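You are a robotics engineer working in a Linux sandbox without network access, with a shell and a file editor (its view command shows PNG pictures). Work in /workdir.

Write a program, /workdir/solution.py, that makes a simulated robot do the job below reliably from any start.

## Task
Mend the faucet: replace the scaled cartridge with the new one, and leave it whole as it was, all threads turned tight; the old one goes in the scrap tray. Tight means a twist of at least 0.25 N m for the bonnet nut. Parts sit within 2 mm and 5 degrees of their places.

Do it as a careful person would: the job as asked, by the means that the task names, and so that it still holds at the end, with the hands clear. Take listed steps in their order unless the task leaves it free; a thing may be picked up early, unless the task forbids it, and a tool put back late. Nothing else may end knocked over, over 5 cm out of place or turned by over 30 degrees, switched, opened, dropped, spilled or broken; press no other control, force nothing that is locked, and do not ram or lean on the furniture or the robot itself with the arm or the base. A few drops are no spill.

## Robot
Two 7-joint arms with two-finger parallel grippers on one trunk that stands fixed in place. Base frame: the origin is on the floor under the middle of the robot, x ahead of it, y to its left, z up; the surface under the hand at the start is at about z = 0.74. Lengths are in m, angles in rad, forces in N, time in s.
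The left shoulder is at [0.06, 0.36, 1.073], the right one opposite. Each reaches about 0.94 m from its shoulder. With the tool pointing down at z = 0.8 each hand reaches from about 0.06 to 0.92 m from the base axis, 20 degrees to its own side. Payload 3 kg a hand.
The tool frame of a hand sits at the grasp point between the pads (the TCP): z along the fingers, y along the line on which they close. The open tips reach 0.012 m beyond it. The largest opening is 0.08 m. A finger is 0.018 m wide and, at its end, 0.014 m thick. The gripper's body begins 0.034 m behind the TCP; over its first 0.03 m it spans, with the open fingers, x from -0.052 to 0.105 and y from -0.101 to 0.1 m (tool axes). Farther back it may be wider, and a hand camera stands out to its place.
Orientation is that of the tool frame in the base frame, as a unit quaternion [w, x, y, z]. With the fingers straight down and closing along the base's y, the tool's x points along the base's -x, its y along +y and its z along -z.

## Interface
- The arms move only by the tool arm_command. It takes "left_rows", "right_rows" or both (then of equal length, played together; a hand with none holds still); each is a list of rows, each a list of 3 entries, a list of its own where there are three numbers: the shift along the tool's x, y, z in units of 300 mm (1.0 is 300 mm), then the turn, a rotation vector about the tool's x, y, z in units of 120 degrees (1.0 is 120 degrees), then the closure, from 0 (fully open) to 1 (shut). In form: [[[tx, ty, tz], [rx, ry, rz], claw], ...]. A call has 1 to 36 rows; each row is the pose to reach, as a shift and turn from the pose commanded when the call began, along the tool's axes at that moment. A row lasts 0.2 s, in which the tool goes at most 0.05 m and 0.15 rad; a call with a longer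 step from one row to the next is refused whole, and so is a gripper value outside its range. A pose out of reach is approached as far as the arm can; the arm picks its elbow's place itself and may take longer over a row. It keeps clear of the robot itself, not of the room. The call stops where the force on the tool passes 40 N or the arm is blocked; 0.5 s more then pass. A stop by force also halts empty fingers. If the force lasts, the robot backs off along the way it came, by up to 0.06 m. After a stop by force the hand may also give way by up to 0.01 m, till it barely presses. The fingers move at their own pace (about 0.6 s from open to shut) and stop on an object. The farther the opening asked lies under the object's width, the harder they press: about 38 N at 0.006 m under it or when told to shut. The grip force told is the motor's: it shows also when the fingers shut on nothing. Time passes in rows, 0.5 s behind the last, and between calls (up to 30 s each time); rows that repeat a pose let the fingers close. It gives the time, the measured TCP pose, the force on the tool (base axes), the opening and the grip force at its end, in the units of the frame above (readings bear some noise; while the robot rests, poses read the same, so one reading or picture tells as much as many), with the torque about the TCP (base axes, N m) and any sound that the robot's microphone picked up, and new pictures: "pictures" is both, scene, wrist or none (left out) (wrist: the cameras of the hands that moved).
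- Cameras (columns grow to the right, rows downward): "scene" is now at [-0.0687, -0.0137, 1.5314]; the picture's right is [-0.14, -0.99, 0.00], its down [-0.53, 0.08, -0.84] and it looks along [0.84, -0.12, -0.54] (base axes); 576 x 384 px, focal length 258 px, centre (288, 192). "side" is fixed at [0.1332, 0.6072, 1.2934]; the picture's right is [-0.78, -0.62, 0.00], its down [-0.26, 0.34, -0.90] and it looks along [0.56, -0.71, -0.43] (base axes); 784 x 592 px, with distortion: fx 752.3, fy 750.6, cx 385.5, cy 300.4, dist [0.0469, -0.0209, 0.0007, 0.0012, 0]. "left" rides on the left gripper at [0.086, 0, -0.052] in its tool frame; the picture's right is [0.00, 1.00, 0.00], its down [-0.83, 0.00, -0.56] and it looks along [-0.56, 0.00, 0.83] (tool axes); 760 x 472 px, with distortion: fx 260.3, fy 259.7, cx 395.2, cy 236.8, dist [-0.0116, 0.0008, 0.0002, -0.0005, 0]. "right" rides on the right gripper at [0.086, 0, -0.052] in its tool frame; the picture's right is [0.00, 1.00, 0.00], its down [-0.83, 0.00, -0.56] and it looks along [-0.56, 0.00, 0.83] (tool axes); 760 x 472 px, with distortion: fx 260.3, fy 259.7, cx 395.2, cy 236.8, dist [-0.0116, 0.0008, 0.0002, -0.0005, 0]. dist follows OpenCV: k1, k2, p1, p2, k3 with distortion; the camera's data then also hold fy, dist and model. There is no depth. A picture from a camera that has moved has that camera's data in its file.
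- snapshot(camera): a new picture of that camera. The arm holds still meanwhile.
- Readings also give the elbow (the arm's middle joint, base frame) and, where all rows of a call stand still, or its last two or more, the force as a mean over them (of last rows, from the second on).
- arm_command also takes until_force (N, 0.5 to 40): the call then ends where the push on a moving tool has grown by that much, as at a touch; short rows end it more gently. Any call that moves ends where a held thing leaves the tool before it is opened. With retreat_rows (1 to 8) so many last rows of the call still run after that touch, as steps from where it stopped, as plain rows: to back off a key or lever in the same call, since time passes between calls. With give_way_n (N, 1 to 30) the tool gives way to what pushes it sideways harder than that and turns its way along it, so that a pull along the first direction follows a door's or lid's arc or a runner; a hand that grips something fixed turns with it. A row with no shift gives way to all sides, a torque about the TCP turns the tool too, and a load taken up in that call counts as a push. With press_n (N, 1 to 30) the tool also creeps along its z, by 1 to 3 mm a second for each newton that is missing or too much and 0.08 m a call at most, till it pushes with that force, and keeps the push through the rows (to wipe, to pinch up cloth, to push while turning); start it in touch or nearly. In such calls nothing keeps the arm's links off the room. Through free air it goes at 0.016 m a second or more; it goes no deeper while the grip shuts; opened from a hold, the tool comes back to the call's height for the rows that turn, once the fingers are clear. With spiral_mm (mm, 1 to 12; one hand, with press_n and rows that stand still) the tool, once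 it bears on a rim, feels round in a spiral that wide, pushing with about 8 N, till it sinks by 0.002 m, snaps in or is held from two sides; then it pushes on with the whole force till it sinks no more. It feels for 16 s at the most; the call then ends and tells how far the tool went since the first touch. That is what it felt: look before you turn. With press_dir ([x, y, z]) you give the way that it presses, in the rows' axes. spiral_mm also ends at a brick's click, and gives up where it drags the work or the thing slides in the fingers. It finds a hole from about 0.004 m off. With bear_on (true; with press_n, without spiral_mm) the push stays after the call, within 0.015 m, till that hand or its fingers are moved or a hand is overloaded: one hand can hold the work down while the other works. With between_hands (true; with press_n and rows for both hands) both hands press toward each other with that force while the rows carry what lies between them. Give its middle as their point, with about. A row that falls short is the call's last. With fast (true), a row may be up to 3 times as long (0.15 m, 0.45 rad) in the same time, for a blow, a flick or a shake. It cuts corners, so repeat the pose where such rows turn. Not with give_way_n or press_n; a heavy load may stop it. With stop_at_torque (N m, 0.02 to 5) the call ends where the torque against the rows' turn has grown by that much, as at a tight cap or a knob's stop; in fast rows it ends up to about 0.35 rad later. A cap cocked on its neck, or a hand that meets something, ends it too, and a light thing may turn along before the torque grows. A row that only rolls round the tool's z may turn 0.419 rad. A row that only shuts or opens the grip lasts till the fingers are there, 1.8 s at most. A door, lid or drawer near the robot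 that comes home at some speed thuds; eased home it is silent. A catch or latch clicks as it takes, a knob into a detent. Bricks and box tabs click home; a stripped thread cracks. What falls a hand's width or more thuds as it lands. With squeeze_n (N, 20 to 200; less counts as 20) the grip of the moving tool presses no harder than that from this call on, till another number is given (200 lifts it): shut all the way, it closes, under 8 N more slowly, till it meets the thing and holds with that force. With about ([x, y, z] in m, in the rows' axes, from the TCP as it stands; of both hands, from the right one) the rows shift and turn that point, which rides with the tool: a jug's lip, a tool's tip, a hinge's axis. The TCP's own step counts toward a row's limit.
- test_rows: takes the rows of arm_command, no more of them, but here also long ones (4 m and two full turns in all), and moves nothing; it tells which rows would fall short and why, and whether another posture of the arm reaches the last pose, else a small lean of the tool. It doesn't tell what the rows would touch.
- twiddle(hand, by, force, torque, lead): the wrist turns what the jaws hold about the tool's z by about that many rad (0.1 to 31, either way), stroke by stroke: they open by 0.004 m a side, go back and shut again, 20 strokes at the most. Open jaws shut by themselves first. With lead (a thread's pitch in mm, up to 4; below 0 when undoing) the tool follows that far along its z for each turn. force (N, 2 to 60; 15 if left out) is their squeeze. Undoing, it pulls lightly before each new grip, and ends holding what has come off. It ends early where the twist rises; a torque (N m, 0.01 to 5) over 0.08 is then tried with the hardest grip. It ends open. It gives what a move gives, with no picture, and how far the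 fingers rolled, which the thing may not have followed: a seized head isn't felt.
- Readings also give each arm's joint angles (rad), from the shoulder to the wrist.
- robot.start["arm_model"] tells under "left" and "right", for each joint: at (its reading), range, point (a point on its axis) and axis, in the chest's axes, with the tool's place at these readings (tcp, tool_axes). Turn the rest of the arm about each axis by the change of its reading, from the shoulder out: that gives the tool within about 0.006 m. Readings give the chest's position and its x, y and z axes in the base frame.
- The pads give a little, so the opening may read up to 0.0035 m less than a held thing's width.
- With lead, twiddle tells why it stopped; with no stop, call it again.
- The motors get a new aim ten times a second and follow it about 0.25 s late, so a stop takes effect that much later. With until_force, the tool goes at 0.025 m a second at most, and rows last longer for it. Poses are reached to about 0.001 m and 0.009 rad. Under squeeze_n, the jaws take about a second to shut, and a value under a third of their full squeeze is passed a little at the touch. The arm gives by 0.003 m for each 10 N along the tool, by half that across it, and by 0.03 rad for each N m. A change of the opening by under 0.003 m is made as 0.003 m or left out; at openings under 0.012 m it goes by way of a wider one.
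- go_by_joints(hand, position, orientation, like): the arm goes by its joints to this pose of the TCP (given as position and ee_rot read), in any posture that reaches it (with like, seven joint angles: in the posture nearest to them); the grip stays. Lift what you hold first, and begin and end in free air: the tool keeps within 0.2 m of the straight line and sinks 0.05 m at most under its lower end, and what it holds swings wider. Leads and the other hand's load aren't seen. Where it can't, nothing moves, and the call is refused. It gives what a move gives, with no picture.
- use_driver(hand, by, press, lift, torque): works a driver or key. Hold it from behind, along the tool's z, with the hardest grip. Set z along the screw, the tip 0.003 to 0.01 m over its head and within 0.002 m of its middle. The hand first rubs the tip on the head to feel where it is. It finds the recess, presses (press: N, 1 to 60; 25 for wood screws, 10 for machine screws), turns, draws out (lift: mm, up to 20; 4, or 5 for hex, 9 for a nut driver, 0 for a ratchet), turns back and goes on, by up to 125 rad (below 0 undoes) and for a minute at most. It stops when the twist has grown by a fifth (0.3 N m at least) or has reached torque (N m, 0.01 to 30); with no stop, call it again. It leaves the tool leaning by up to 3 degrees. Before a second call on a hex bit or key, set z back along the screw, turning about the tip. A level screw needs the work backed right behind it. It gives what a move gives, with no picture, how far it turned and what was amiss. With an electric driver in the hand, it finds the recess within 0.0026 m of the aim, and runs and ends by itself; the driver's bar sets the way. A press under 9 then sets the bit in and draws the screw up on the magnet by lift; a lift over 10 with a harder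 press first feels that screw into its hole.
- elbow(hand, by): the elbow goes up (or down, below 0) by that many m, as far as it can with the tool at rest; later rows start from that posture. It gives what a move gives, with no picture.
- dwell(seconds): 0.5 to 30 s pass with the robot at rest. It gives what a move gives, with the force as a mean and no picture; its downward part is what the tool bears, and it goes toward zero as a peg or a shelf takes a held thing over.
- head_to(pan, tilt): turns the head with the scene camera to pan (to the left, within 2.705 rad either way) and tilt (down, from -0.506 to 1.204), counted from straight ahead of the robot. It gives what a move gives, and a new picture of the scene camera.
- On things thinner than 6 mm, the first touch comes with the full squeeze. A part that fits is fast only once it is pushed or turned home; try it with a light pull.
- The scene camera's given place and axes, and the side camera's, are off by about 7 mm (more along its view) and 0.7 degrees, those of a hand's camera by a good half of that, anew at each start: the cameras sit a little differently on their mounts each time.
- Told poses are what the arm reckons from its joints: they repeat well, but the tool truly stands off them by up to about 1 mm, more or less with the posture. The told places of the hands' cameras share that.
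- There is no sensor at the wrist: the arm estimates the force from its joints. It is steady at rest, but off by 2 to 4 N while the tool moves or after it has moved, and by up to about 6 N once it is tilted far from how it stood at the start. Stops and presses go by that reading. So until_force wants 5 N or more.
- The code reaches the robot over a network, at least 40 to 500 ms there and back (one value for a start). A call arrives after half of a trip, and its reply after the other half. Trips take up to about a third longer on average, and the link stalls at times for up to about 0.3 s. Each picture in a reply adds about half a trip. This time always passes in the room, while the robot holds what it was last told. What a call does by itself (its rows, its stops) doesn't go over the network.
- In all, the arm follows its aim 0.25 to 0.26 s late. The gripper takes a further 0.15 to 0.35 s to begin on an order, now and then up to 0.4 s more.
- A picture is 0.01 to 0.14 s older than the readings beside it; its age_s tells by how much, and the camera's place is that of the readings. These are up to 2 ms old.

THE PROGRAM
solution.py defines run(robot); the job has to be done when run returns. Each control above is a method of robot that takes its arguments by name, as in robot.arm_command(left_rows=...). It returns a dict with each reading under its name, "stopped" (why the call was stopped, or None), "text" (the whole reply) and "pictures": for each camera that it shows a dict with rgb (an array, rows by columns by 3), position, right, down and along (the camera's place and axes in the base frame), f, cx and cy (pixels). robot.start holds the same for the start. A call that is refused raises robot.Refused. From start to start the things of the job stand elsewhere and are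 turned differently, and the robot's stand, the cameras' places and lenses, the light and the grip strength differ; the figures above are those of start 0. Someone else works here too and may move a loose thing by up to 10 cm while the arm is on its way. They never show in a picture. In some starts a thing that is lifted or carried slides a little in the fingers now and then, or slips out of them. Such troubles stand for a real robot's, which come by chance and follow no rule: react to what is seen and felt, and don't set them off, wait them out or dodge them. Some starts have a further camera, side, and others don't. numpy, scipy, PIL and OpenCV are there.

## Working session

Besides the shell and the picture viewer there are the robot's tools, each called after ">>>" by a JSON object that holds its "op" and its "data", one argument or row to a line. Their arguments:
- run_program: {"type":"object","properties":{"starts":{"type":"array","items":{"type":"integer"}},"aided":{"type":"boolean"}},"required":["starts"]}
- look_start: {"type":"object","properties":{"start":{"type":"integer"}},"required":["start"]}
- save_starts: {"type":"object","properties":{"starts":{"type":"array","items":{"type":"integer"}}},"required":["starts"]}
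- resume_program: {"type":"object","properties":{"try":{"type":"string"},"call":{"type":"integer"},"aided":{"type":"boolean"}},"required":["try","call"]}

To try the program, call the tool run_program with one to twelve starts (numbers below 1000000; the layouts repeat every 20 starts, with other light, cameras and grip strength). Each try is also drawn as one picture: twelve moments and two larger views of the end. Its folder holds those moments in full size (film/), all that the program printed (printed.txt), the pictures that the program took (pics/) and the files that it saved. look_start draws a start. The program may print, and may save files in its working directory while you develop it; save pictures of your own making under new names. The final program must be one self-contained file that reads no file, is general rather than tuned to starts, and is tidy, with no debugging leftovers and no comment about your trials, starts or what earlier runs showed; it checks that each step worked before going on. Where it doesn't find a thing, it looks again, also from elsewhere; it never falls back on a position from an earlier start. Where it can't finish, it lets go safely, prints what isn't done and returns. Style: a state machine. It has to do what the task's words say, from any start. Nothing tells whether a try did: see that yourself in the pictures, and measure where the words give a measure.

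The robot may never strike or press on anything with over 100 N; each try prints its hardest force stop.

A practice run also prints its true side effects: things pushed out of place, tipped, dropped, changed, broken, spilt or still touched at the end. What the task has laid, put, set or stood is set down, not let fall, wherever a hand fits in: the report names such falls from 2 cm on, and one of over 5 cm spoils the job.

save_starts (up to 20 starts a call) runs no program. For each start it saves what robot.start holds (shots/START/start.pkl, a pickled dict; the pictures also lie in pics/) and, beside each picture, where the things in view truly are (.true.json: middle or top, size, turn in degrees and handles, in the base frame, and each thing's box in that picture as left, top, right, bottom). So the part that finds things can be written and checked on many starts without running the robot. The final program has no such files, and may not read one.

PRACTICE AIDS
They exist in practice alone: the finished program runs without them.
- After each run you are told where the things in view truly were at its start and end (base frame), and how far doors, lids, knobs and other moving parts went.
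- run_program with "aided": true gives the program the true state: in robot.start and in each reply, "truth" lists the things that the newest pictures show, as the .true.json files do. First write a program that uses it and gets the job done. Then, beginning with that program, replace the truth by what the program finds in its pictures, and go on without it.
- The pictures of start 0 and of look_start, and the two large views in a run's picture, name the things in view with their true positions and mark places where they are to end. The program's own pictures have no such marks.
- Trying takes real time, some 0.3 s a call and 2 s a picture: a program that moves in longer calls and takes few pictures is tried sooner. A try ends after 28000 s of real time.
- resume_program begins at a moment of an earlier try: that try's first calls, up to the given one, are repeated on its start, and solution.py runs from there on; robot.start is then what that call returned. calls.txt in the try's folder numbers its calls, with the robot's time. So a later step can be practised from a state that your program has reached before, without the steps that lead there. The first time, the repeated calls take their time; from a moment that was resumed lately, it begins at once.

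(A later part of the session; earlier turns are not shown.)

```bash
cd /workdir && cat src/f_skills.py
```

```text
# ---------------------------------------------------------------------------------------------
# Looking, fetching, placing and fastening
# ---------------------------------------------------------------------------------------------

PITCH, THREAD_TURNS = 0.0015, 4
STANDING, LYING, UPTURNED = (0,), (math.pi / 2, -math.pi / 2), (math.pi,)
SLACK = 0.36          # rad by which a part may be off upright or level when it is let go
TIGHT = 0.4           # N m, with a margin over the twist that is asked for

# tools(part, grasp, slack) gives the tool poses that put a held part there; suits(part, pose) sifts them.
Place = collections.namedtuple("Place", "tools suits", defaults=[lambda part, pose: True])


def swing(start, end):
    return abs(wrap(hand_yaw(end) - hand_yaw(start)))


class Mechanic:
    """The skills that the job is made of.  Each raises Trouble if it does not work out."""

    def __init__(self, robot):
        self.robot, self.right, self.left = robot, Hand(robot, "right"), Hand(robot, "left")
        self.scene, self.overview = Scene(), None

    # Getting about

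    def route(self, hand, goal):
        """Go up, across at the lowest height that is free, and down.  A load is not kept high for long."""
        skin = hand.skin(hand.width)
        if hand.held:
            skin = np.vstack([skin, hand.grasp.to_world(hand.held.model.skin)])

        def is_clear(pose):
            return self.scene.is_free(pose.to_world(skin), 0.012, floor=0.05 if far else 0.0)

        far = np.linalg.norm((goal.p - hand.aim.p)[:2]) > 0.03
        for cruise in self.scene.table + np.arange(0.14 if far and not hand.held else 0.04, 0.42, 0.02):
            start, end = (pose.raised(max(0, cruise - pose.p[2])) for pose in (hand.aim, goal))
            if all(map(is_clear, hand.path(start, end, 0.015, 0.1))):
                hand.move(start)
                hand.move(end, CARRY_STEP if hand.held else FREE_STEP)
                if hand.held and far:
                    hand.move([end, *itertools.takewhile(is_clear, hand.path(end, goal, 0.01, 0.1))][-1])
                if end.p[2] > goal.p[2]:
                    hand.creep(goal)
                return
        raise Trouble(f"the {hand.name} hand has no free way")

    def travel(self, hand, goal, opening=OPENING):
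        """Bring a hand to a pose, with the other one out of the way.  An empty one gets that opening."""
        other = self.left if hand is self.right else self.right
        if not other.aim.is_near(other.rest, 0.02, 0.2):
            self.route(other, other.rest)
        if not hand.held:
            hand.grip(opening)
            hand.unwind()
        self.route(hand, goal)

    def skirt_spout(self, hand):
        """Take a load round the front of the spout, under which it would be out of reach."""
        way = (self.scene.faucet.to_world(0.2 * X) - 0.15 * X - hand.aim.p) * (X + Y)
        if self.scene.on_faucet(hand.held, hand.aim @ hand.grasp) and hand.reaches(hand.aim.shifted(way)):
            self.route(hand, hand.aim.shifted(way))

    def is_workable(self, hand, tool, width, margin):
        """Whether a hand at that opening can come down to a pose without touching anything."""
        poses = [tool.raised(height) for height in (0, 0.03, 0.06)]
        return (all(hand.reaches(pose) for pose in poses)
                and all(self.scene.is_free(pose.to_world(hand.skin(width)), margin) for pose in poses))

    # Looking

    def calibrate(self, hand):
        """Find the camera's true mount from the open fingertips, twice alike."""
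        hand.grip(OPENING)
        found = []
        for yaw in (0, -0.3, 0.3, -0.6, 0.6, 0):
            hand.move(hand_pose([0.46, 0.42 * hand.side, 1.08], yaw))
            match, mount = calibrate(hand.picture(), mean_pose(hand.told_mounts))
            alike = [other for other in found if other.is_near(mount, MM, 0.01)]
            if match > SURE and alike:
                hand.mount = mean_pose(alike + [mount])
                return
            found.append(mount)
        raise Trouble(f"the {hand.name} camera does not show its fingers")

    def lookouts(self, hands):
        """Views of the table from one high place after another."""
        for x, y, pitch in ((0.5, 0.15, 0), (0.68, 0.25, -0.4), (0.48, 0.36, -0.5), (0.62, 0.0, -0.3)):
            for hand in hands:
                self.travel(hand, hand_pose([x, y * hand.side, 1.07], 0, pitch))
                yield self.look(hand)

    def look(self, hand):
        """A view from where the hand is.  A part that it carries may have slid, so it is measured anew."""
        view = hand.view()
        if not hand.held:
            return view
        hand.grasp = self.scene.track_held(hand.held, view, hand.pose, hand.grasp)
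        return view.among([(hand.held.model, hand.pose @ hand.grasp)])

    def find_faucet(self, hand):
        for view in self.lookouts([hand]):
            if (self.scene.faucet and self.scene.track_faucet(view)) or self.scene.find_faucet(view):
                self.scene.survey(view)
                return view
        raise Trouble("the faucet is not to be seen")

    def find_tray(self):
        for view in self.lookouts([self.left]):
            self.scene.survey(view)
            if self.scene.tray and self.scene.shows_tray(view):
                return
        raise Trouble("the scrap tray is not to be seen")

    def close_views(self, part, point):
        """Up to two views of a point from nearby and from different sides."""
        for hand in (self.right, self.left):
            facing, poses = bearing(point - hand.shoulder), []
            for aside, back, pitch in itertools.product((-0.6, 0.6, 0, -1.4, 1.4, 2.2), (0.01, 0.07), (0, 0.4)):
                yaw = facing - hand.side * aside
                pose = hand_pose(point - back * heading(yaw) + 0.11 * UP, yaw, pitch)
                eye = (pose @ hand.mount).p
                hidden = any(m.hides(p.to_local(point[None]), p.to_local(eye))[0] for m, p in self.scene.things(part))
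                apart = all(abs(wrap(yaw - hand_yaw(other))) > 0.5 for other in poses)
                if len(poses) < 2 and apart and not hidden and self.is_workable(hand, pose, OPENING, 0.015):
                    poses.append(pose)
            if poses:
                return [self.travel(hand, pose) or self.look(hand) for pose in poses]
        return []

    def locate(self, part):
        """Search for a loose part whose place isn't known."""
        if part.pose is not None:
            return
        for view in self.lookouts([self.right, self.left]):
            if self.scene.track_faucet(view) or self.scene.find_faucet(view):
                self.scene.survey(view)
            for guess in self.scene.candidates(part, view)[:2]:
                with self.scene.supposing(part, guess):
                    views = self.close_views(part, part.middle(guess) + 0.005 * UP)
                part.pose = self.scene.identify(part, guess, views) if views else None
                if part.pose is not None:
                    return
        raise Trouble(f"the {part.name} is not to be found")

    # Where a part can go

    def onto_faucet(self):
        def tools(part, grasp, slack):
            seats = [self.scene.seat(part).rolled(angle) for angle in round_about(24 if part is self.scene.nut else 1)]
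            return [tool for tool in (seat @ grasp.inverse() for seat in seats) if hand_tilt(tool) < 0.1 + slack]
        return Place(tools)

    def onto(self, spots, tilts):
        return Place(lambda part, grasp, slack: [tool for tilt in tilts for spot in spots
                                                 for tool in part.placings(grasp, spot, tilt, slack)])

    def onto_table(self, tilts=STANDING):
        return Place(self.onto(self.scene.free_spots(self.overview), tilts).tools, self.scene.is_apart)

    def into_tray(self):
        spots = [self.scene.tray.to_world(np.array([0, y, TRAY_FLOOR])) for y in (0, -0.025, 0.025)]
        return self.onto(spots, STANDING + LYING)

    def on_the_way(self, tilts, onward):
        """Resting on the table in such a way that the part can then go on to a place."""
        known = {}

        def suits(part, pose):
            way = pose.R[:, 2 if tilts is LYING else 0]
            key = (*np.round(part.footing(pose)[:2] / 0.02), round(bearing(way) / 0.26))
            if key not in known:
                with self.scene.supposing(part, pose):
                    known[key] = self.scene.is_apart(part, pose) and self.plan(self.right, part, onward, fussy=True)
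            return known[key]
        return Place(self.onto_table(tilts).tools, suits)

    def destination(self, hand, part, grasp, place, width, start):
        """The easiest tool pose, coming from start, at which a held part is at its place; or None.

        Until the part is in the hand, some slack is kept back for how it may then turn out to sit.
        """
        def cost(tool):
            return hand.effort(tool) + 0.5 * swing(start, tool) + 10 * np.linalg.norm(tool.p - tools[0].p)

        tools = place.tools(part, grasp, SLACK if hand.held else 0.6 * SLACK)
        for tool in sorted(filter(hand.reaches, tools), key=cost):
            if all(self.is_workable(hand, pose, width, 0.002) for pose in (tool, tool.backed(0.025))):
                if place.suits(part, part.settled(tool @ grasp)):
                    return tool
        return None

    def plan(self, hand, part, place, fussy=False):
        """The easiest grip from which a part can go to a place, and the opening for it; or None.

        A fussy plan takes only the plainest grips, with room to spare.
        """
        pose, on_faucet = part.pose, self.scene.on_faucet(part)
        skin = pose.to_world(part.model.skin)

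        def cost(grip):
            return grip.cost + hand.effort(grip.tool) + 0.3 * swing(hand.aim, grip.tool)

        def options(margin, spare):
            for grip in grips:
                tool, opening = grip.tool, min(OPENING, grip.width + spare)
                fits = not gripper(round(opening / MM)).holds(tool.to_local(skin)).any()
                if fits and self.is_workable(hand, tool, opening, 0.002 if on_faucet else margin):
                    end = self.destination(hand, part, part.squared(tool.inverse() @ pose), place, opening, tool)
                    if end:
                        yield cost(grip) + 0.5 * hand.effort(end), grip, opening

        threaded = on_faucet and part is self.scene.nut and part.stands
        grips = sorted((grip for grip in part.grips(self.scene.table) if not (fussy and grip.cost)
                        and not (threaded and hand_tilt(grip.tool) > 0.1) and hand.reaches(grip.tool)), key=cost)
        for margin, spare in ((0.008, 0.024), (0.002, 0.024), (0.001, 0.012))[:1 if fussy else 3]:
            with self.scene.supposing(part, None):
                best = min(itertools.islice(options(margin, spare), 6), key=lambda option: option[0], default=None)
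            if best:
                return best[1:]
        return None

    # Fetching

    def close_on(self, hand, part, grip, views=()):
        """With the open fingers about a part: look, centre them and shut them."""
        point = UP * part.pose.to_local(grip.tool.p)
        before = part.pose.to_world(point)
        if self.scene.track(part, [*views, self.look(hand)]):
            hand.creep(grip.tool.shifted(part.pose.to_world(point) - before))
        hand.grip(0)
        if not -0.005 < hand.width - grip.width < (0.008 if isinstance(part, Cartridge) else 0.003):
            raise Trouble(f"the fingers missed the {part.name}")

    def take(self, hand, part, place):
        """Pick a part up, or off the faucet, so that it can go to a place; False if no grip allows that."""
        views = []
        for _ in range(6):
            self.locate(part)
            planned = self.plan(hand, part, place)
            if planned is None:
                return False
            grip, opening = planned
            if views and hand.aim.is_near(grip.tool.raised(0.05), 0.008, 0.15):
                break
            self.travel(hand, grip.tool.raised(0.05))
            views = views[-1:] + [self.look(hand)]
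            if not self.scene.track(part, views):
                views = []
                if part.seated:
                    self.find_faucet(hand)
                else:
                    part.pose = None
        else:
            raise Trouble(f"the {part.name} does not stay in its place")
        hand.grip(opening)
        hand.creep(grip.tool.raised(0.035))
        hand.creep(grip.tool)
        self.close_on(hand, part, grip, views)
        self.lift(hand, part)
        return True

    def lift(self, hand, part):
        """Draw the gripped part up till it is clear; if it sticks, it is let back down."""
        on_faucet, part.seated = self.scene.on_faucet(part), False
        hand.grasp = part.squared(hand.pose.inverse() @ part.pose)
        if on_faucet and part is self.scene.nut:
            self.unscrew(hand, part)
        start = hand.aim
        clear = self.scene.table + STEM_TOP + 0.015 - part.lowest(start @ hand.grasp) if on_faucet else 0.025
        stuck = on_faucet and hand.play(hand.path(start, start.raised(0.012), 0.001, 0.1))
        if stuck or hand.play(hand.path(hand.aim, start.raised(max(clear, 0.025)), 0.005, 0.1), until_force=12):
            hand.touch(start)
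            raise Trouble(f"the {part.name} does not come free")
        hand.held, part.pose = part, None
        self.look(hand)

    def fetch(self, hand, part, place):
        """Take a part; one that lies badly for that is first set somewhere handier, upright if possible."""
        for _ in range(8):
            if self.take(hand, part, place):
                return
            standing = self.onto_table()
            lying = self.on_the_way(LYING, standing)
            stages = standing, lying, self.on_the_way(UPTURNED, lying)
            if not (any(self.shift(part, stage) for stage in stages) or self.shove(part)):
                break
        raise Trouble(f"there is no way to take the {part.name}")

    def shift(self, part, place):
        """Move a part to a place with either hand; False if neither can."""
        for hand in (self.right, self.left):
            if self.take(hand, part, place):
                self.set_down(hand, place)
                return True
        return False

    def shove(self, part):
        """Push a part that is hemmed in along the table with the shut fingers; False if there is no room."""
        for (tip, way), hand in itertools.product(self.scene.shoves(part), (self.right, self.left)):
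            starts = [tips_at(tip, yaw, pitch) for yaw in round_about(8) for pitch in (0, 0.3, 0.6, -0.45, -0.9)]
            for start in sorted(starts, key=hand.effort):
                stroke = [start.shifted(share * (SHOVE + 0.009) * way) for share in (1, 0.6, 0.3)]
                if self.is_workable(hand, start, 0, MM):
                    with self.scene.supposing(part, None):
                        is_clear = all(self.is_workable(hand, pose, 0, MM) for pose in stroke)
                    if is_clear:
                        self.travel(hand, start.raised(0.06), opening=0)
                        part.pose = None
                        for pose in (start, stroke[0], stroke[1], stroke[1].raised(0.06)):
                            hand.creep(pose)
                        return True
        return False

    # Placing

    def spare_width(self, hand):
        return min(OPENING, hand.width + 0.024)

    def hover(self, hand, place, height):
        """Hold the carried part that far over its place; gives the view from there."""
        tool = self.destination(hand, hand.held, hand.grasp, place, self.spare_width(hand), hand.aim)
        if tool is None:
            raise Trouble(f"the {hand.held.name} can't be brought to its place")
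        self.travel(hand, tool.raised(height))
        return self.look(hand)

    def nearest(self, hand, place):
        """Of the tool poses that put the carried part at a place, the one that the hand is over."""
        def distance(tool):
            return np.linalg.norm(tool.p - hand.aim.p) + 0.1 * np.linalg.norm(tool.R - hand.aim.R)
        tool = min(place.tools(hand.held, hand.grasp, 1.2 * SLACK), key=distance, default=None)
        if tool is None:
            raise Trouble(f"the {hand.held.name} has turned in the fingers")
        return tool

    def rest(self, hand):
        """Note that the carried part now rests where it is."""
        part, hand.held = hand.held, None
        part.pose = part.settled(hand.pose @ hand.grasp)
        return part

    def release(self, hand):
        """Open the fingers, draw them back and go up."""
        hand.grip(self.spare_width(hand))
        hand.move(hand.aim.backed(0.025), 0.01)
        hand.move(hand.aim.raised(0.025), 0.015)
        hand.grip(OPENING)

    def let_go(self, hand):
        """Lower whatever is carried till it rests on something, and free the hand."""
        if hand.held:
            hand.touch(hand.aim.raised(self.scene.table - hand.aim.p[2]))
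            hand.held = None
        if hand.closure > 0:
            self.release(hand)

    def set_down(self, hand, place):
        self.hover(hand, place, 0.025)
        self.lower(hand, place)

    def lower(self, hand, place):
        """Lower the carried part till it rests on what is under it, let go, and see that it stays."""
        tool = self.nearest(hand, place)
        hand.creep(tool.raised(0.02))
        hand.touch(tool.raised(-0.012))
        self.look(hand)
        if abs(hand.pose.p[2] - self.nearest(hand, place).p[2]) > 0.015:
            hand.move(hand.aim.raised(0.04))
            raise Trouble(f"something is in the way of the {hand.held.name}")
        part = self.rest(hand)
        self.release(hand)
        if not self.scene.track(part, [self.look(hand)]):
            part.pose = None
            self.locate(part)

    def gap(self, hand):
        """How far above its seat the carried part is seen to be."""
        self.scene.track_faucet(self.look(hand))
        return (hand.pose @ hand.grasp).p[2] - self.scene.seat(hand.held).p[2]

    def offer(self, hand, part, rest):
        """Bring the carried part onto the faucet till it is at most that far above its seat."""
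        top = part.entry if isinstance(part, Cartridge) else STEM_TOP - part.seat.p[2]
        if not self.scene.track_faucet(self.hover(hand, self.onto_faucet(), top + 0.02)):
            self.find_faucet(hand)
            if not self.scene.track_faucet(self.hover(hand, self.onto_faucet(), top + 0.02)):
                raise Trouble("the faucet is not where it was")
        hand.move(self.nearest(hand, self.onto_faucet()).raised(top + 0.012))
        hand.heard = ""
        if not hand.touch(self.nearest(hand, self.onto_faucet()).raised(part.entry + 0.007)):
            self.gap(hand)
            hand.move(self.nearest(hand, self.onto_faucet()).raised(part.entry + 0.005))
            hand.touch(self.nearest(hand, self.onto_faucet()).raised(-0.008))
        for _ in range(2):
            gap = self.gap(hand)
            if gap > rest:
                hand.press(10, spiral_mm=3)
                gap = self.gap(hand)
            if gap > rest and part.sides <= 4:
                hand.press(8, 0.14 * np.sin(round_about(32)))
                gap = self.gap(hand)
            if gap < rest:
                return
        hand.move(hand.aim.raised(top + 0.02 - gap), 0.005)
        raise Trouble(f"the {part.name} does not go onto the faucet")

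    # Fastening

    def regrip(self, hand, nut, winding):
        """Let go of the nut, turn the wrist back and take hold again."""
        hand.grip(nut.top[1] + 0.018)
        hand.roll(winding - hand.winding(hand.aim))
        tool = hand_pose(nut.pose.to_world(nut.top[0] * UP), hand_yaw(hand.aim))
        hand.move(tool)
        self.close_on(hand, nut, Grip(tool, nut.top[1], 0))

    def unscrew(self, hand, nut):
        """Turn the gripped nut to the left under a light pull, till it rises off its thread."""
        for stroke in range(2 * THREAD_TURNS + 2):
            if stroke:
                self.regrip(hand, nut, WRIST_SWING)
            hand.grasp, level = nut.squared(hand.pose.inverse() @ nut.pose), hand.pose.p[2]
            angle = (hand.winding(hand.aim) + WRIST_SWING) / 3
            for _ in range(3):
                if hand.roll(-angle, 0.145, press_n=5, press_dir=[0, 0, -1]):
                    raise Trouble("the hand is stopped while it undoes the bonnet nut")
                if hand.pose.p[2] - level > 0.008:
                    return
        raise Trouble("the bonnet nut does not come off")

    def tighten(self, hand, nut):
        """Turn the nut to the right till it resists, and is then felt to bear the twist."""
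        turned = 0.0
        for _ in range(3 * THREAD_TURNS):
            self.regrip(hand, nut, -WRIST_SWING)
            start = hand.winding(hand.pose)
            stopped = hand.roll(2 * WRIST_SWING - 0.4, 0.145, press_n=4, stop_at_torque=TIGHT)
            turned += hand.winding(hand.pose) - start
            if (stopped or turned > 2 * math.pi * THREAD_TURNS) and self.wrench(hand, nut) >= TIGHT:
                return
        raise Trouble("the bonnet nut does not get tight")

    def wrench(self, hand, nut):
        """Turn on in small steps, as hard as the fingers can, and let go; gives the twist that the nut bore."""
        twists = []
        for _ in range(7):
            hand.play([hand.aim.rolled(0.055)] * 3)
            twists.append(hand.twist)
        hand.grip(nut.top[1] + 0.018)
        return max(twists) - hand.twist

    def press_home(self, hand, part):
        """Push a part that rests on its seat till it snaps in."""
        for force in (20, 30, 30):
            if "snap" not in hand.heard:
                hand.press(force)
        if "snap" not in hand.heard:
            raise Trouble(f"the {part.name} does not snap home")

    def confirm_seated(self, hand, part):
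        """Let go of a fitted part and see that it sits in its place."""
        self.release(hand)
        view = self.look(hand)
        self.scene.track_faucet(view)
        if not self.scene.track(part, [view]):
            part.pose = None
        if part.pose is None or np.linalg.norm(part.pose.p - self.scene.seat(part).p) > 0.003:
            raise Trouble(f"the {part.name} does not sit in its place")
        part.seated, part.pose = True, self.scene.seat(part)
```

```bash
cd /workdir && cat src/e_arm.py src/g_states.py
```

```text
# ---------------------------------------------------------------------------------------------
# Arms
# ---------------------------------------------------------------------------------------------

OPENING = 0.08
FREE_STEP, CARRY_STEP = 0.035, 0.016         # how far an empty and a loaded hand go in one row
WRIST_MIDDLE, WRIST_SWING = -0.785, 2.5      # the range of the last joint that is used
UPPER_ARM, FOREARM, FOREARM_KINK = 0.3266, 0.3928, 0.2116
WRIST_OFFSET, HAND_LENGTH, ARM_SPAN = 0.088, 0.207, 0.70

# The wrist's height and distance from the shoulder, the forearm's roll, the wrist's bend, and how
# far to the right of the middle of its range the last joint is turned.
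Posture = collections.namedtuple("Posture", "height span roll bend winding")


class Trouble(Exception):
    """A step did not work out."""


class Hand:
    """One arm with its gripper and camera."""

    def __init__(self, robot, name):
        self.robot, self.name = robot, name
        self.side = 1 if name == "left" else -1
        self.shoulder = np.array([0.06, 0.36 * self.side, 1.073])
        self.rest = hand_pose([0.46, 0.6 * self.side, 1.08])
        self.note(robot.start)
        self.usual_joints = self.joints
        self.aim, self.calm_calls, self.closure, self.heard = self.pose, 1, 0.0, ""
        self.mount, self.told_mounts, self.missed = None, [], []
        self.held, self.grasp = None, None       # the part that it carries, and its pose in the tool frame

    def note(self, readings):
        w, x, y, z = readings[f"{self.name}_ee_rot"]
        self.pose = Pose(readings[f"{self.name}_position"], Rotation.from_quat([x, y, z, w]).as_matrix())
        self.width, self.twist = readings[f"{self.name}_width"], readings[f"{self.name}_wrist_torque"][2]
        self.joints = readings[f"{self.name}_joint angles"]

    @property
    def is_empty(self):
        return self.width < 0.004

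    def picture(self):
        """A new picture.  The told place of the camera is steadier than the tool's, so it refines that."""
        picture = self.robot.snapshot(camera=self.name)["pictures"][self.name]
        self.told_mounts.append(self.pose.inverse() @ told_pose(picture))
        self.pose = told_pose(picture) @ mean_pose(self.told_mounts).inverse()
        return picture

    def view(self, picture=None):
        picture = picture or self.picture()
        return View(picture, self.pose @ self.mount, [(gripper(round(self.width / MM)), self.pose)])

    def skin(self, width):
        """Points on the hand at that opening, in the tool frame."""
        return np.vstack([gripper(round(width / MM)).skin, CAMERA_BODY.skin])

    def posture(self, pose):
        """How the arm reaches a pose with its elbow straight up."""
        along, forearm = pose.R[:, 2], (pose.p - self.shoulder) * (X + Y)
        for _ in range(4):
            way = pose.p - HAND_LENGTH * along - WRIST_OFFSET * unit(forearm - forearm @ along * along) - self.shoulder
            span = math.hypot(*way)
            inner = math.acos(min(1, (span ** 2 + FOREARM ** 2 - UPPER_ARM ** 2) / (2 * span * FOREARM)))
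            dip = min(1.5, inner + FOREARM_KINK - math.asin(way[2] / span))
            forearm = math.cos(dip) * heading(bearing(way)) - math.sin(dip) * UP
        hinge = unit(np.cross(forearm, along))
        roll = math.acos(np.clip(hinge @ heading(bearing(way) + math.pi / 2), -1, 1))
        winding = wrap(math.atan2(hinge @ pose.R[:, 0], hinge @ pose.R[:, 1]) + self.side * WRIST_MIDDLE)
        return Posture(self.shoulder[2] + way[2], span, roll, math.acos(forearm @ along), winding)

    def winding(self, pose):
        return self.posture(pose).winding

    def setbacks(self, pose):
        """How often the arm has failed to get to such a pose, at whatever height."""
        return sum(pose.raised(other.p[2] - pose.p[2]).is_near(other, 0.02, 0.2) for other in self.missed)

    def effort(self, pose):
        """Upright poses with the wrist at ease and the arm not stretched cost least."""
        arm = self.posture(pose)
        return (4 * hand_tilt(pose) + 0.4 * abs(arm.winding - self.side * WRIST_MIDDLE) + 0.5 * arm.roll
                + 10 * max(0, arm.span + 0.02 - ARM_SPAN) + 5 * max(0, 0.35 - arm.bend) + 2 * self.setbacks(pose))

    def reaches(self, pose):
        """Whether the arm gets to a pose without its wrist having to flip over."""
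        arm = self.posture(pose)
        return (arm.span < ARM_SPAN and arm.height > TABLE_GUESS + 0.13 and arm.roll < 1.0 and arm.bend > 0.05
                and abs(arm.winding) < min(WRIST_SWING, 1.5 + 2.5 * arm.bend) and self.setbacks(pose) < 3)

    def path(self, start, goal, step, angle_step):
        """Poses along a straight line.  The hand leans over the shortest way and rolls as its last joint allows."""
        lean = swivel(start.R[:, 2], goal.R[:, 2])
        spin = self.winding(goal) - self.winding(start)
        spin += wrap((start.turned(lean).inverse() @ goal).yaw - spin)
        count = math.ceil(max(math.dist(goal.p, start.p) / step, (abs(spin) + math.hypot(*lean)) / angle_step, 1))
        return [start.turned(s * lean).rolled(s * spin).shifted(s * (goal.p - start.p))
                for s in np.arange(1, count + 1) / count]

    def rows(self, poses):
        steps = [self.aim.inverse() @ pose for pose in poses]
        return {f"{self.name}_rows": [[(s.p / 0.3).tolist(), (turn_vector(s.R) / math.radians(120)).tolist(),
                                       self.closure] for s in steps]}

    def play(self, poses, **options):
        """Run through poses; gives why the arm stopped early, or None."""
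        while poses:
            count = 1
            while count < min(36, len(poses)) and self.aim.is_near(poses[count], 1.0, 2.0):
                count += 1
            reply = self.robot.arm_command(**self.rows(poses[:count]), **options)
            self.note(reply)
            self.heard += str(reply.get("heard") or "")
            self.aim, poses = poses[count - 1], poses[count:]
            # The commanded pose isn't told: it is followed by reckoning and drawn toward the readings.
            calm = not reply["stopped"] and "press_n" not in options and self.aim.is_near(self.pose, 3 * MM, 0.03)
            self.calm_calls = self.calm_calls + 1 if calm else 0
            trust = 1 / np.clip(self.calm_calls, 1, 4)
            shift, twist = self.pose.p - self.aim.p, turn_vector(self.pose.R @ self.aim.R.T)
            self.aim = self.aim.turned(trust * twist).shifted(trust * shift)
            if "left the tool" in (reply["stopped"] or "") or (self.held and self.is_empty):
                self.note(self.robot.arm_command(**self.rows([self.aim] * 4)))
                self.held = None if self.is_empty else self.held
                raise Trouble(f"the {self.name} hand lost its hold")
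            if reply["stopped"] or (poses and not self.aim.is_near(poses[0], 0.048, 0.148)):
                return reply["stopped"]
        return None

    def move(self, goal, step=FREE_STEP, **options):
        """Go to a pose through free air."""
        if self.aim.is_near(goal, 0.4 * MM, 0.005):
            return
        for _ in range(3):
            stopped = self.play(self.path(self.aim, goal, step, 0.13), **options)
            if stopped:
                break
            if self.pose.is_near(goal, 0.005, 0.08):
                return
        self.missed.append(goal)
        raise Trouble(f"the {self.name} arm " + ("met something" if stopped else "fell short"))

    def unwind(self):
        """If the elbow has swung far aside, go up and return to rest in the usual posture."""
        if abs(self.joints[4]) > self.posture(self.pose).roll + 0.7:
            self.play(self.path(self.aim, self.aim.raised(self.rest.p[2] - self.aim.p[2]), FREE_STEP, 0.13))
            x, y, z, w = Rotation.from_matrix(self.rest.R).as_quat()
            self.note(self.robot.go_by_joints(hand=self.name, position=self.rest.p.tolist(),
                                              orientation=[w, x, y, z], like=self.usual_joints))
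            self.aim, self.calm_calls = self.pose, 0

    def creep(self, goal):
        """Go to a pose close to things, ready to stop at a touch."""
        self.move(goal, 0.005, until_force=12)

    def touch(self, goal):
        """Go toward a pose till something is felt; False if nothing is."""
        return bool(self.play(self.path(self.aim, goal, 0.0025, 0.05), until_force=6))

    def press(self, force, rolls=(0,) * 10, **options):
        """Push straight down while the hand rolls through the given angles."""
        down = (-UP @ self.aim.R).tolist()
        return self.play([self.aim.turned(-angle * UP) for angle in rolls], press_n=force, press_dir=down, **options)

    def roll(self, angle, step=0.4, **options):
        """Turn about the tool's own axis; gives why it stopped early, or None."""
        calls = math.ceil(abs(angle) / 1.7)
        for _ in range(calls):
            angles = np.linspace(0, angle / calls, 1 + math.ceil(abs(angle) / calls / step))[1:]
            stopped = self.play([self.aim.rolled(a) for a in angles], **options)
            if stopped:
                return stopped
        return None

    def grip(self, width):
        closure = float(np.clip(1 - width / OPENING, 0, 1))
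        if closure != self.closure:
            self.closure, self.calm_calls = closure, 0
            self.play([self.aim] * 2)
            self.calm_calls = 0


# ---------------------------------------------------------------------------------------------
# The state machine
# ---------------------------------------------------------------------------------------------

class State(enum.Enum):
    SURVEY = "find the things"
    PULL_HANDLE = "pull the handle off"
    PULL_DOME = "pull the trim dome off"
    UNSCREW_NUT = "unscrew the bonnet nut"
    SCRAP_OLD = "put the scaled cartridge in the scrap tray"
    SEAT_NEW = "put the new cartridge in"
    SCREW_NUT = "screw the bonnet nut tight"
    PRESS_DOME = "press the trim dome on"
    PRESS_HANDLE = "press the handle on"
    INSPECT = "check the work"
    RECOVER = "get the hands free"
    GIVE_UP = "let go"
    DONE = "done"


STEPS = list(State)[:list(State).index(State.RECOVER)]
TRIES = 8


class Repair(Mechanic):
    """Each step may be entered again after a mishap: it goes on from what is then seen."""

    def __init__(self, robot):
        super().__init__(robot)
        self.mishaps = (Trouble, robot.Refused)
        self.step, self.failures = State.SURVEY, dict.fromkeys(STEPS, 0)
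        self.actions = {
            State.SURVEY: self.survey,
            State.PULL_HANDLE: lambda: self.take_off(self.scene.handle),
            State.PULL_DOME: lambda: self.take_off(self.scene.dome),
            State.UNSCREW_NUT: lambda: self.take_off(self.scene.nut),
            State.SCRAP_OLD: self.scrap_old,
            State.SEAT_NEW: self.seat_new,
            State.SCREW_NUT: self.screw_nut,
            State.PRESS_DOME: lambda: self.press_on(self.scene.dome),
            State.PRESS_HANDLE: lambda: self.press_on(self.scene.handle),
            State.INSPECT: self.inspect,
            State.RECOVER: self.recover,
            State.GIVE_UP: self.give_up,
        }

    def run(self):
        state = State.SURVEY
        while state is not State.DONE:
            self.step = state if state in STEPS else self.step
            try:
                state = self.actions[state]() or STEPS[STEPS.index(state) + 1]
            except self.mishaps as mishap:
                print(f"Trying to {state.value}: {mishap}")
                self.failures[self.step] += 1
                state = State.RECOVER if self.failures[self.step] < TRIES else State.GIVE_UP

    def survey(self):
        for hand in (self.left, self.right):
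            self.calibrate(hand)
        self.overview = self.find_faucet(self.right)
        self.locate(self.scene.new)

    def take_off(self, part):
        self.locate(part)
        if self.scene.on_faucet(part):
            table = self.onto_table()
            self.fetch(self.right, part, table)
            self.set_down(self.right, table)

    def scrap_old(self):
        old = self.scene.old
        self.locate(old)
        self.find_tray()
        if not self.scene.in_tray(old):
            self.fetch(self.left, old, self.into_tray())
            self.skirt_spout(self.left)
            if not self.scene.shows_tray(self.hover(self.left, self.into_tray(), 0.04)):
                self.find_tray()
                self.hover(self.left, self.into_tray(), 0.04)
            self.lower(self.left, self.into_tray())
        if not self.scene.in_tray(old):
            raise Trouble("the scaled cartridge is not in the tray")

    def seat_new(self):
        new = self.scene.new
        self.fetch(self.right, new, self.onto_faucet())
        self.offer(self.right, new, 0.004)
        self.confirm_seated(self.right, self.rest(self.right))

    def screw_nut(self):
        nut = self.scene.nut
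        self.fetch(self.right, nut, self.onto_faucet())
        self.offer(self.right, nut, THREAD_TURNS * PITCH + 0.003)
        self.tighten(self.right, self.rest(self.right))
        self.confirm_seated(self.right, nut)

    def press_on(self, part):
        self.fetch(self.right, part, self.onto_faucet())
        self.offer(self.right, part, 0.004)
        self.press_home(self.right, self.rest(self.right))
        self.confirm_seated(self.right, part)

    def inspect(self):
        self.find_faucet(self.right)
        self.find_tray()
        if not self.scene.track(self.scene.old, [self.look(self.left)]):
            self.scene.old.pose = None
        self.scrap_old()
        self.travel(self.left, self.left.rest)
        print("The faucet is mended.")
        return State.DONE

    def recover(self):
        """Put down whatever is still carried, open the hands, and go back to the step."""
        for hand in (self.right, self.left):
            if hand.held:
                with contextlib.suppress(Trouble):
                    self.hover(hand, self.onto_table(STANDING + LYING + UPTURNED), 0.025)
            self.let_go(hand)
        self.robot.dwell(seconds=6)       # whatever has fallen comes to rest
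        return self.step

    def give_up(self):
        """Let go without dropping anything, and tell what is left."""
        for hand in (self.right, self.left):
            try:
                self.let_go(hand)
                self.route(hand, hand.rest)
            except self.mishaps as mishap:
                print(f"Trying to {State.GIVE_UP.value}: {mishap}")
        print("Not done: " + "; ".join(step.value for step in STEPS[STEPS.index(self.step):]) + ".")
        return State.DONE


def run(robot):
    Repair(robot).run()
```

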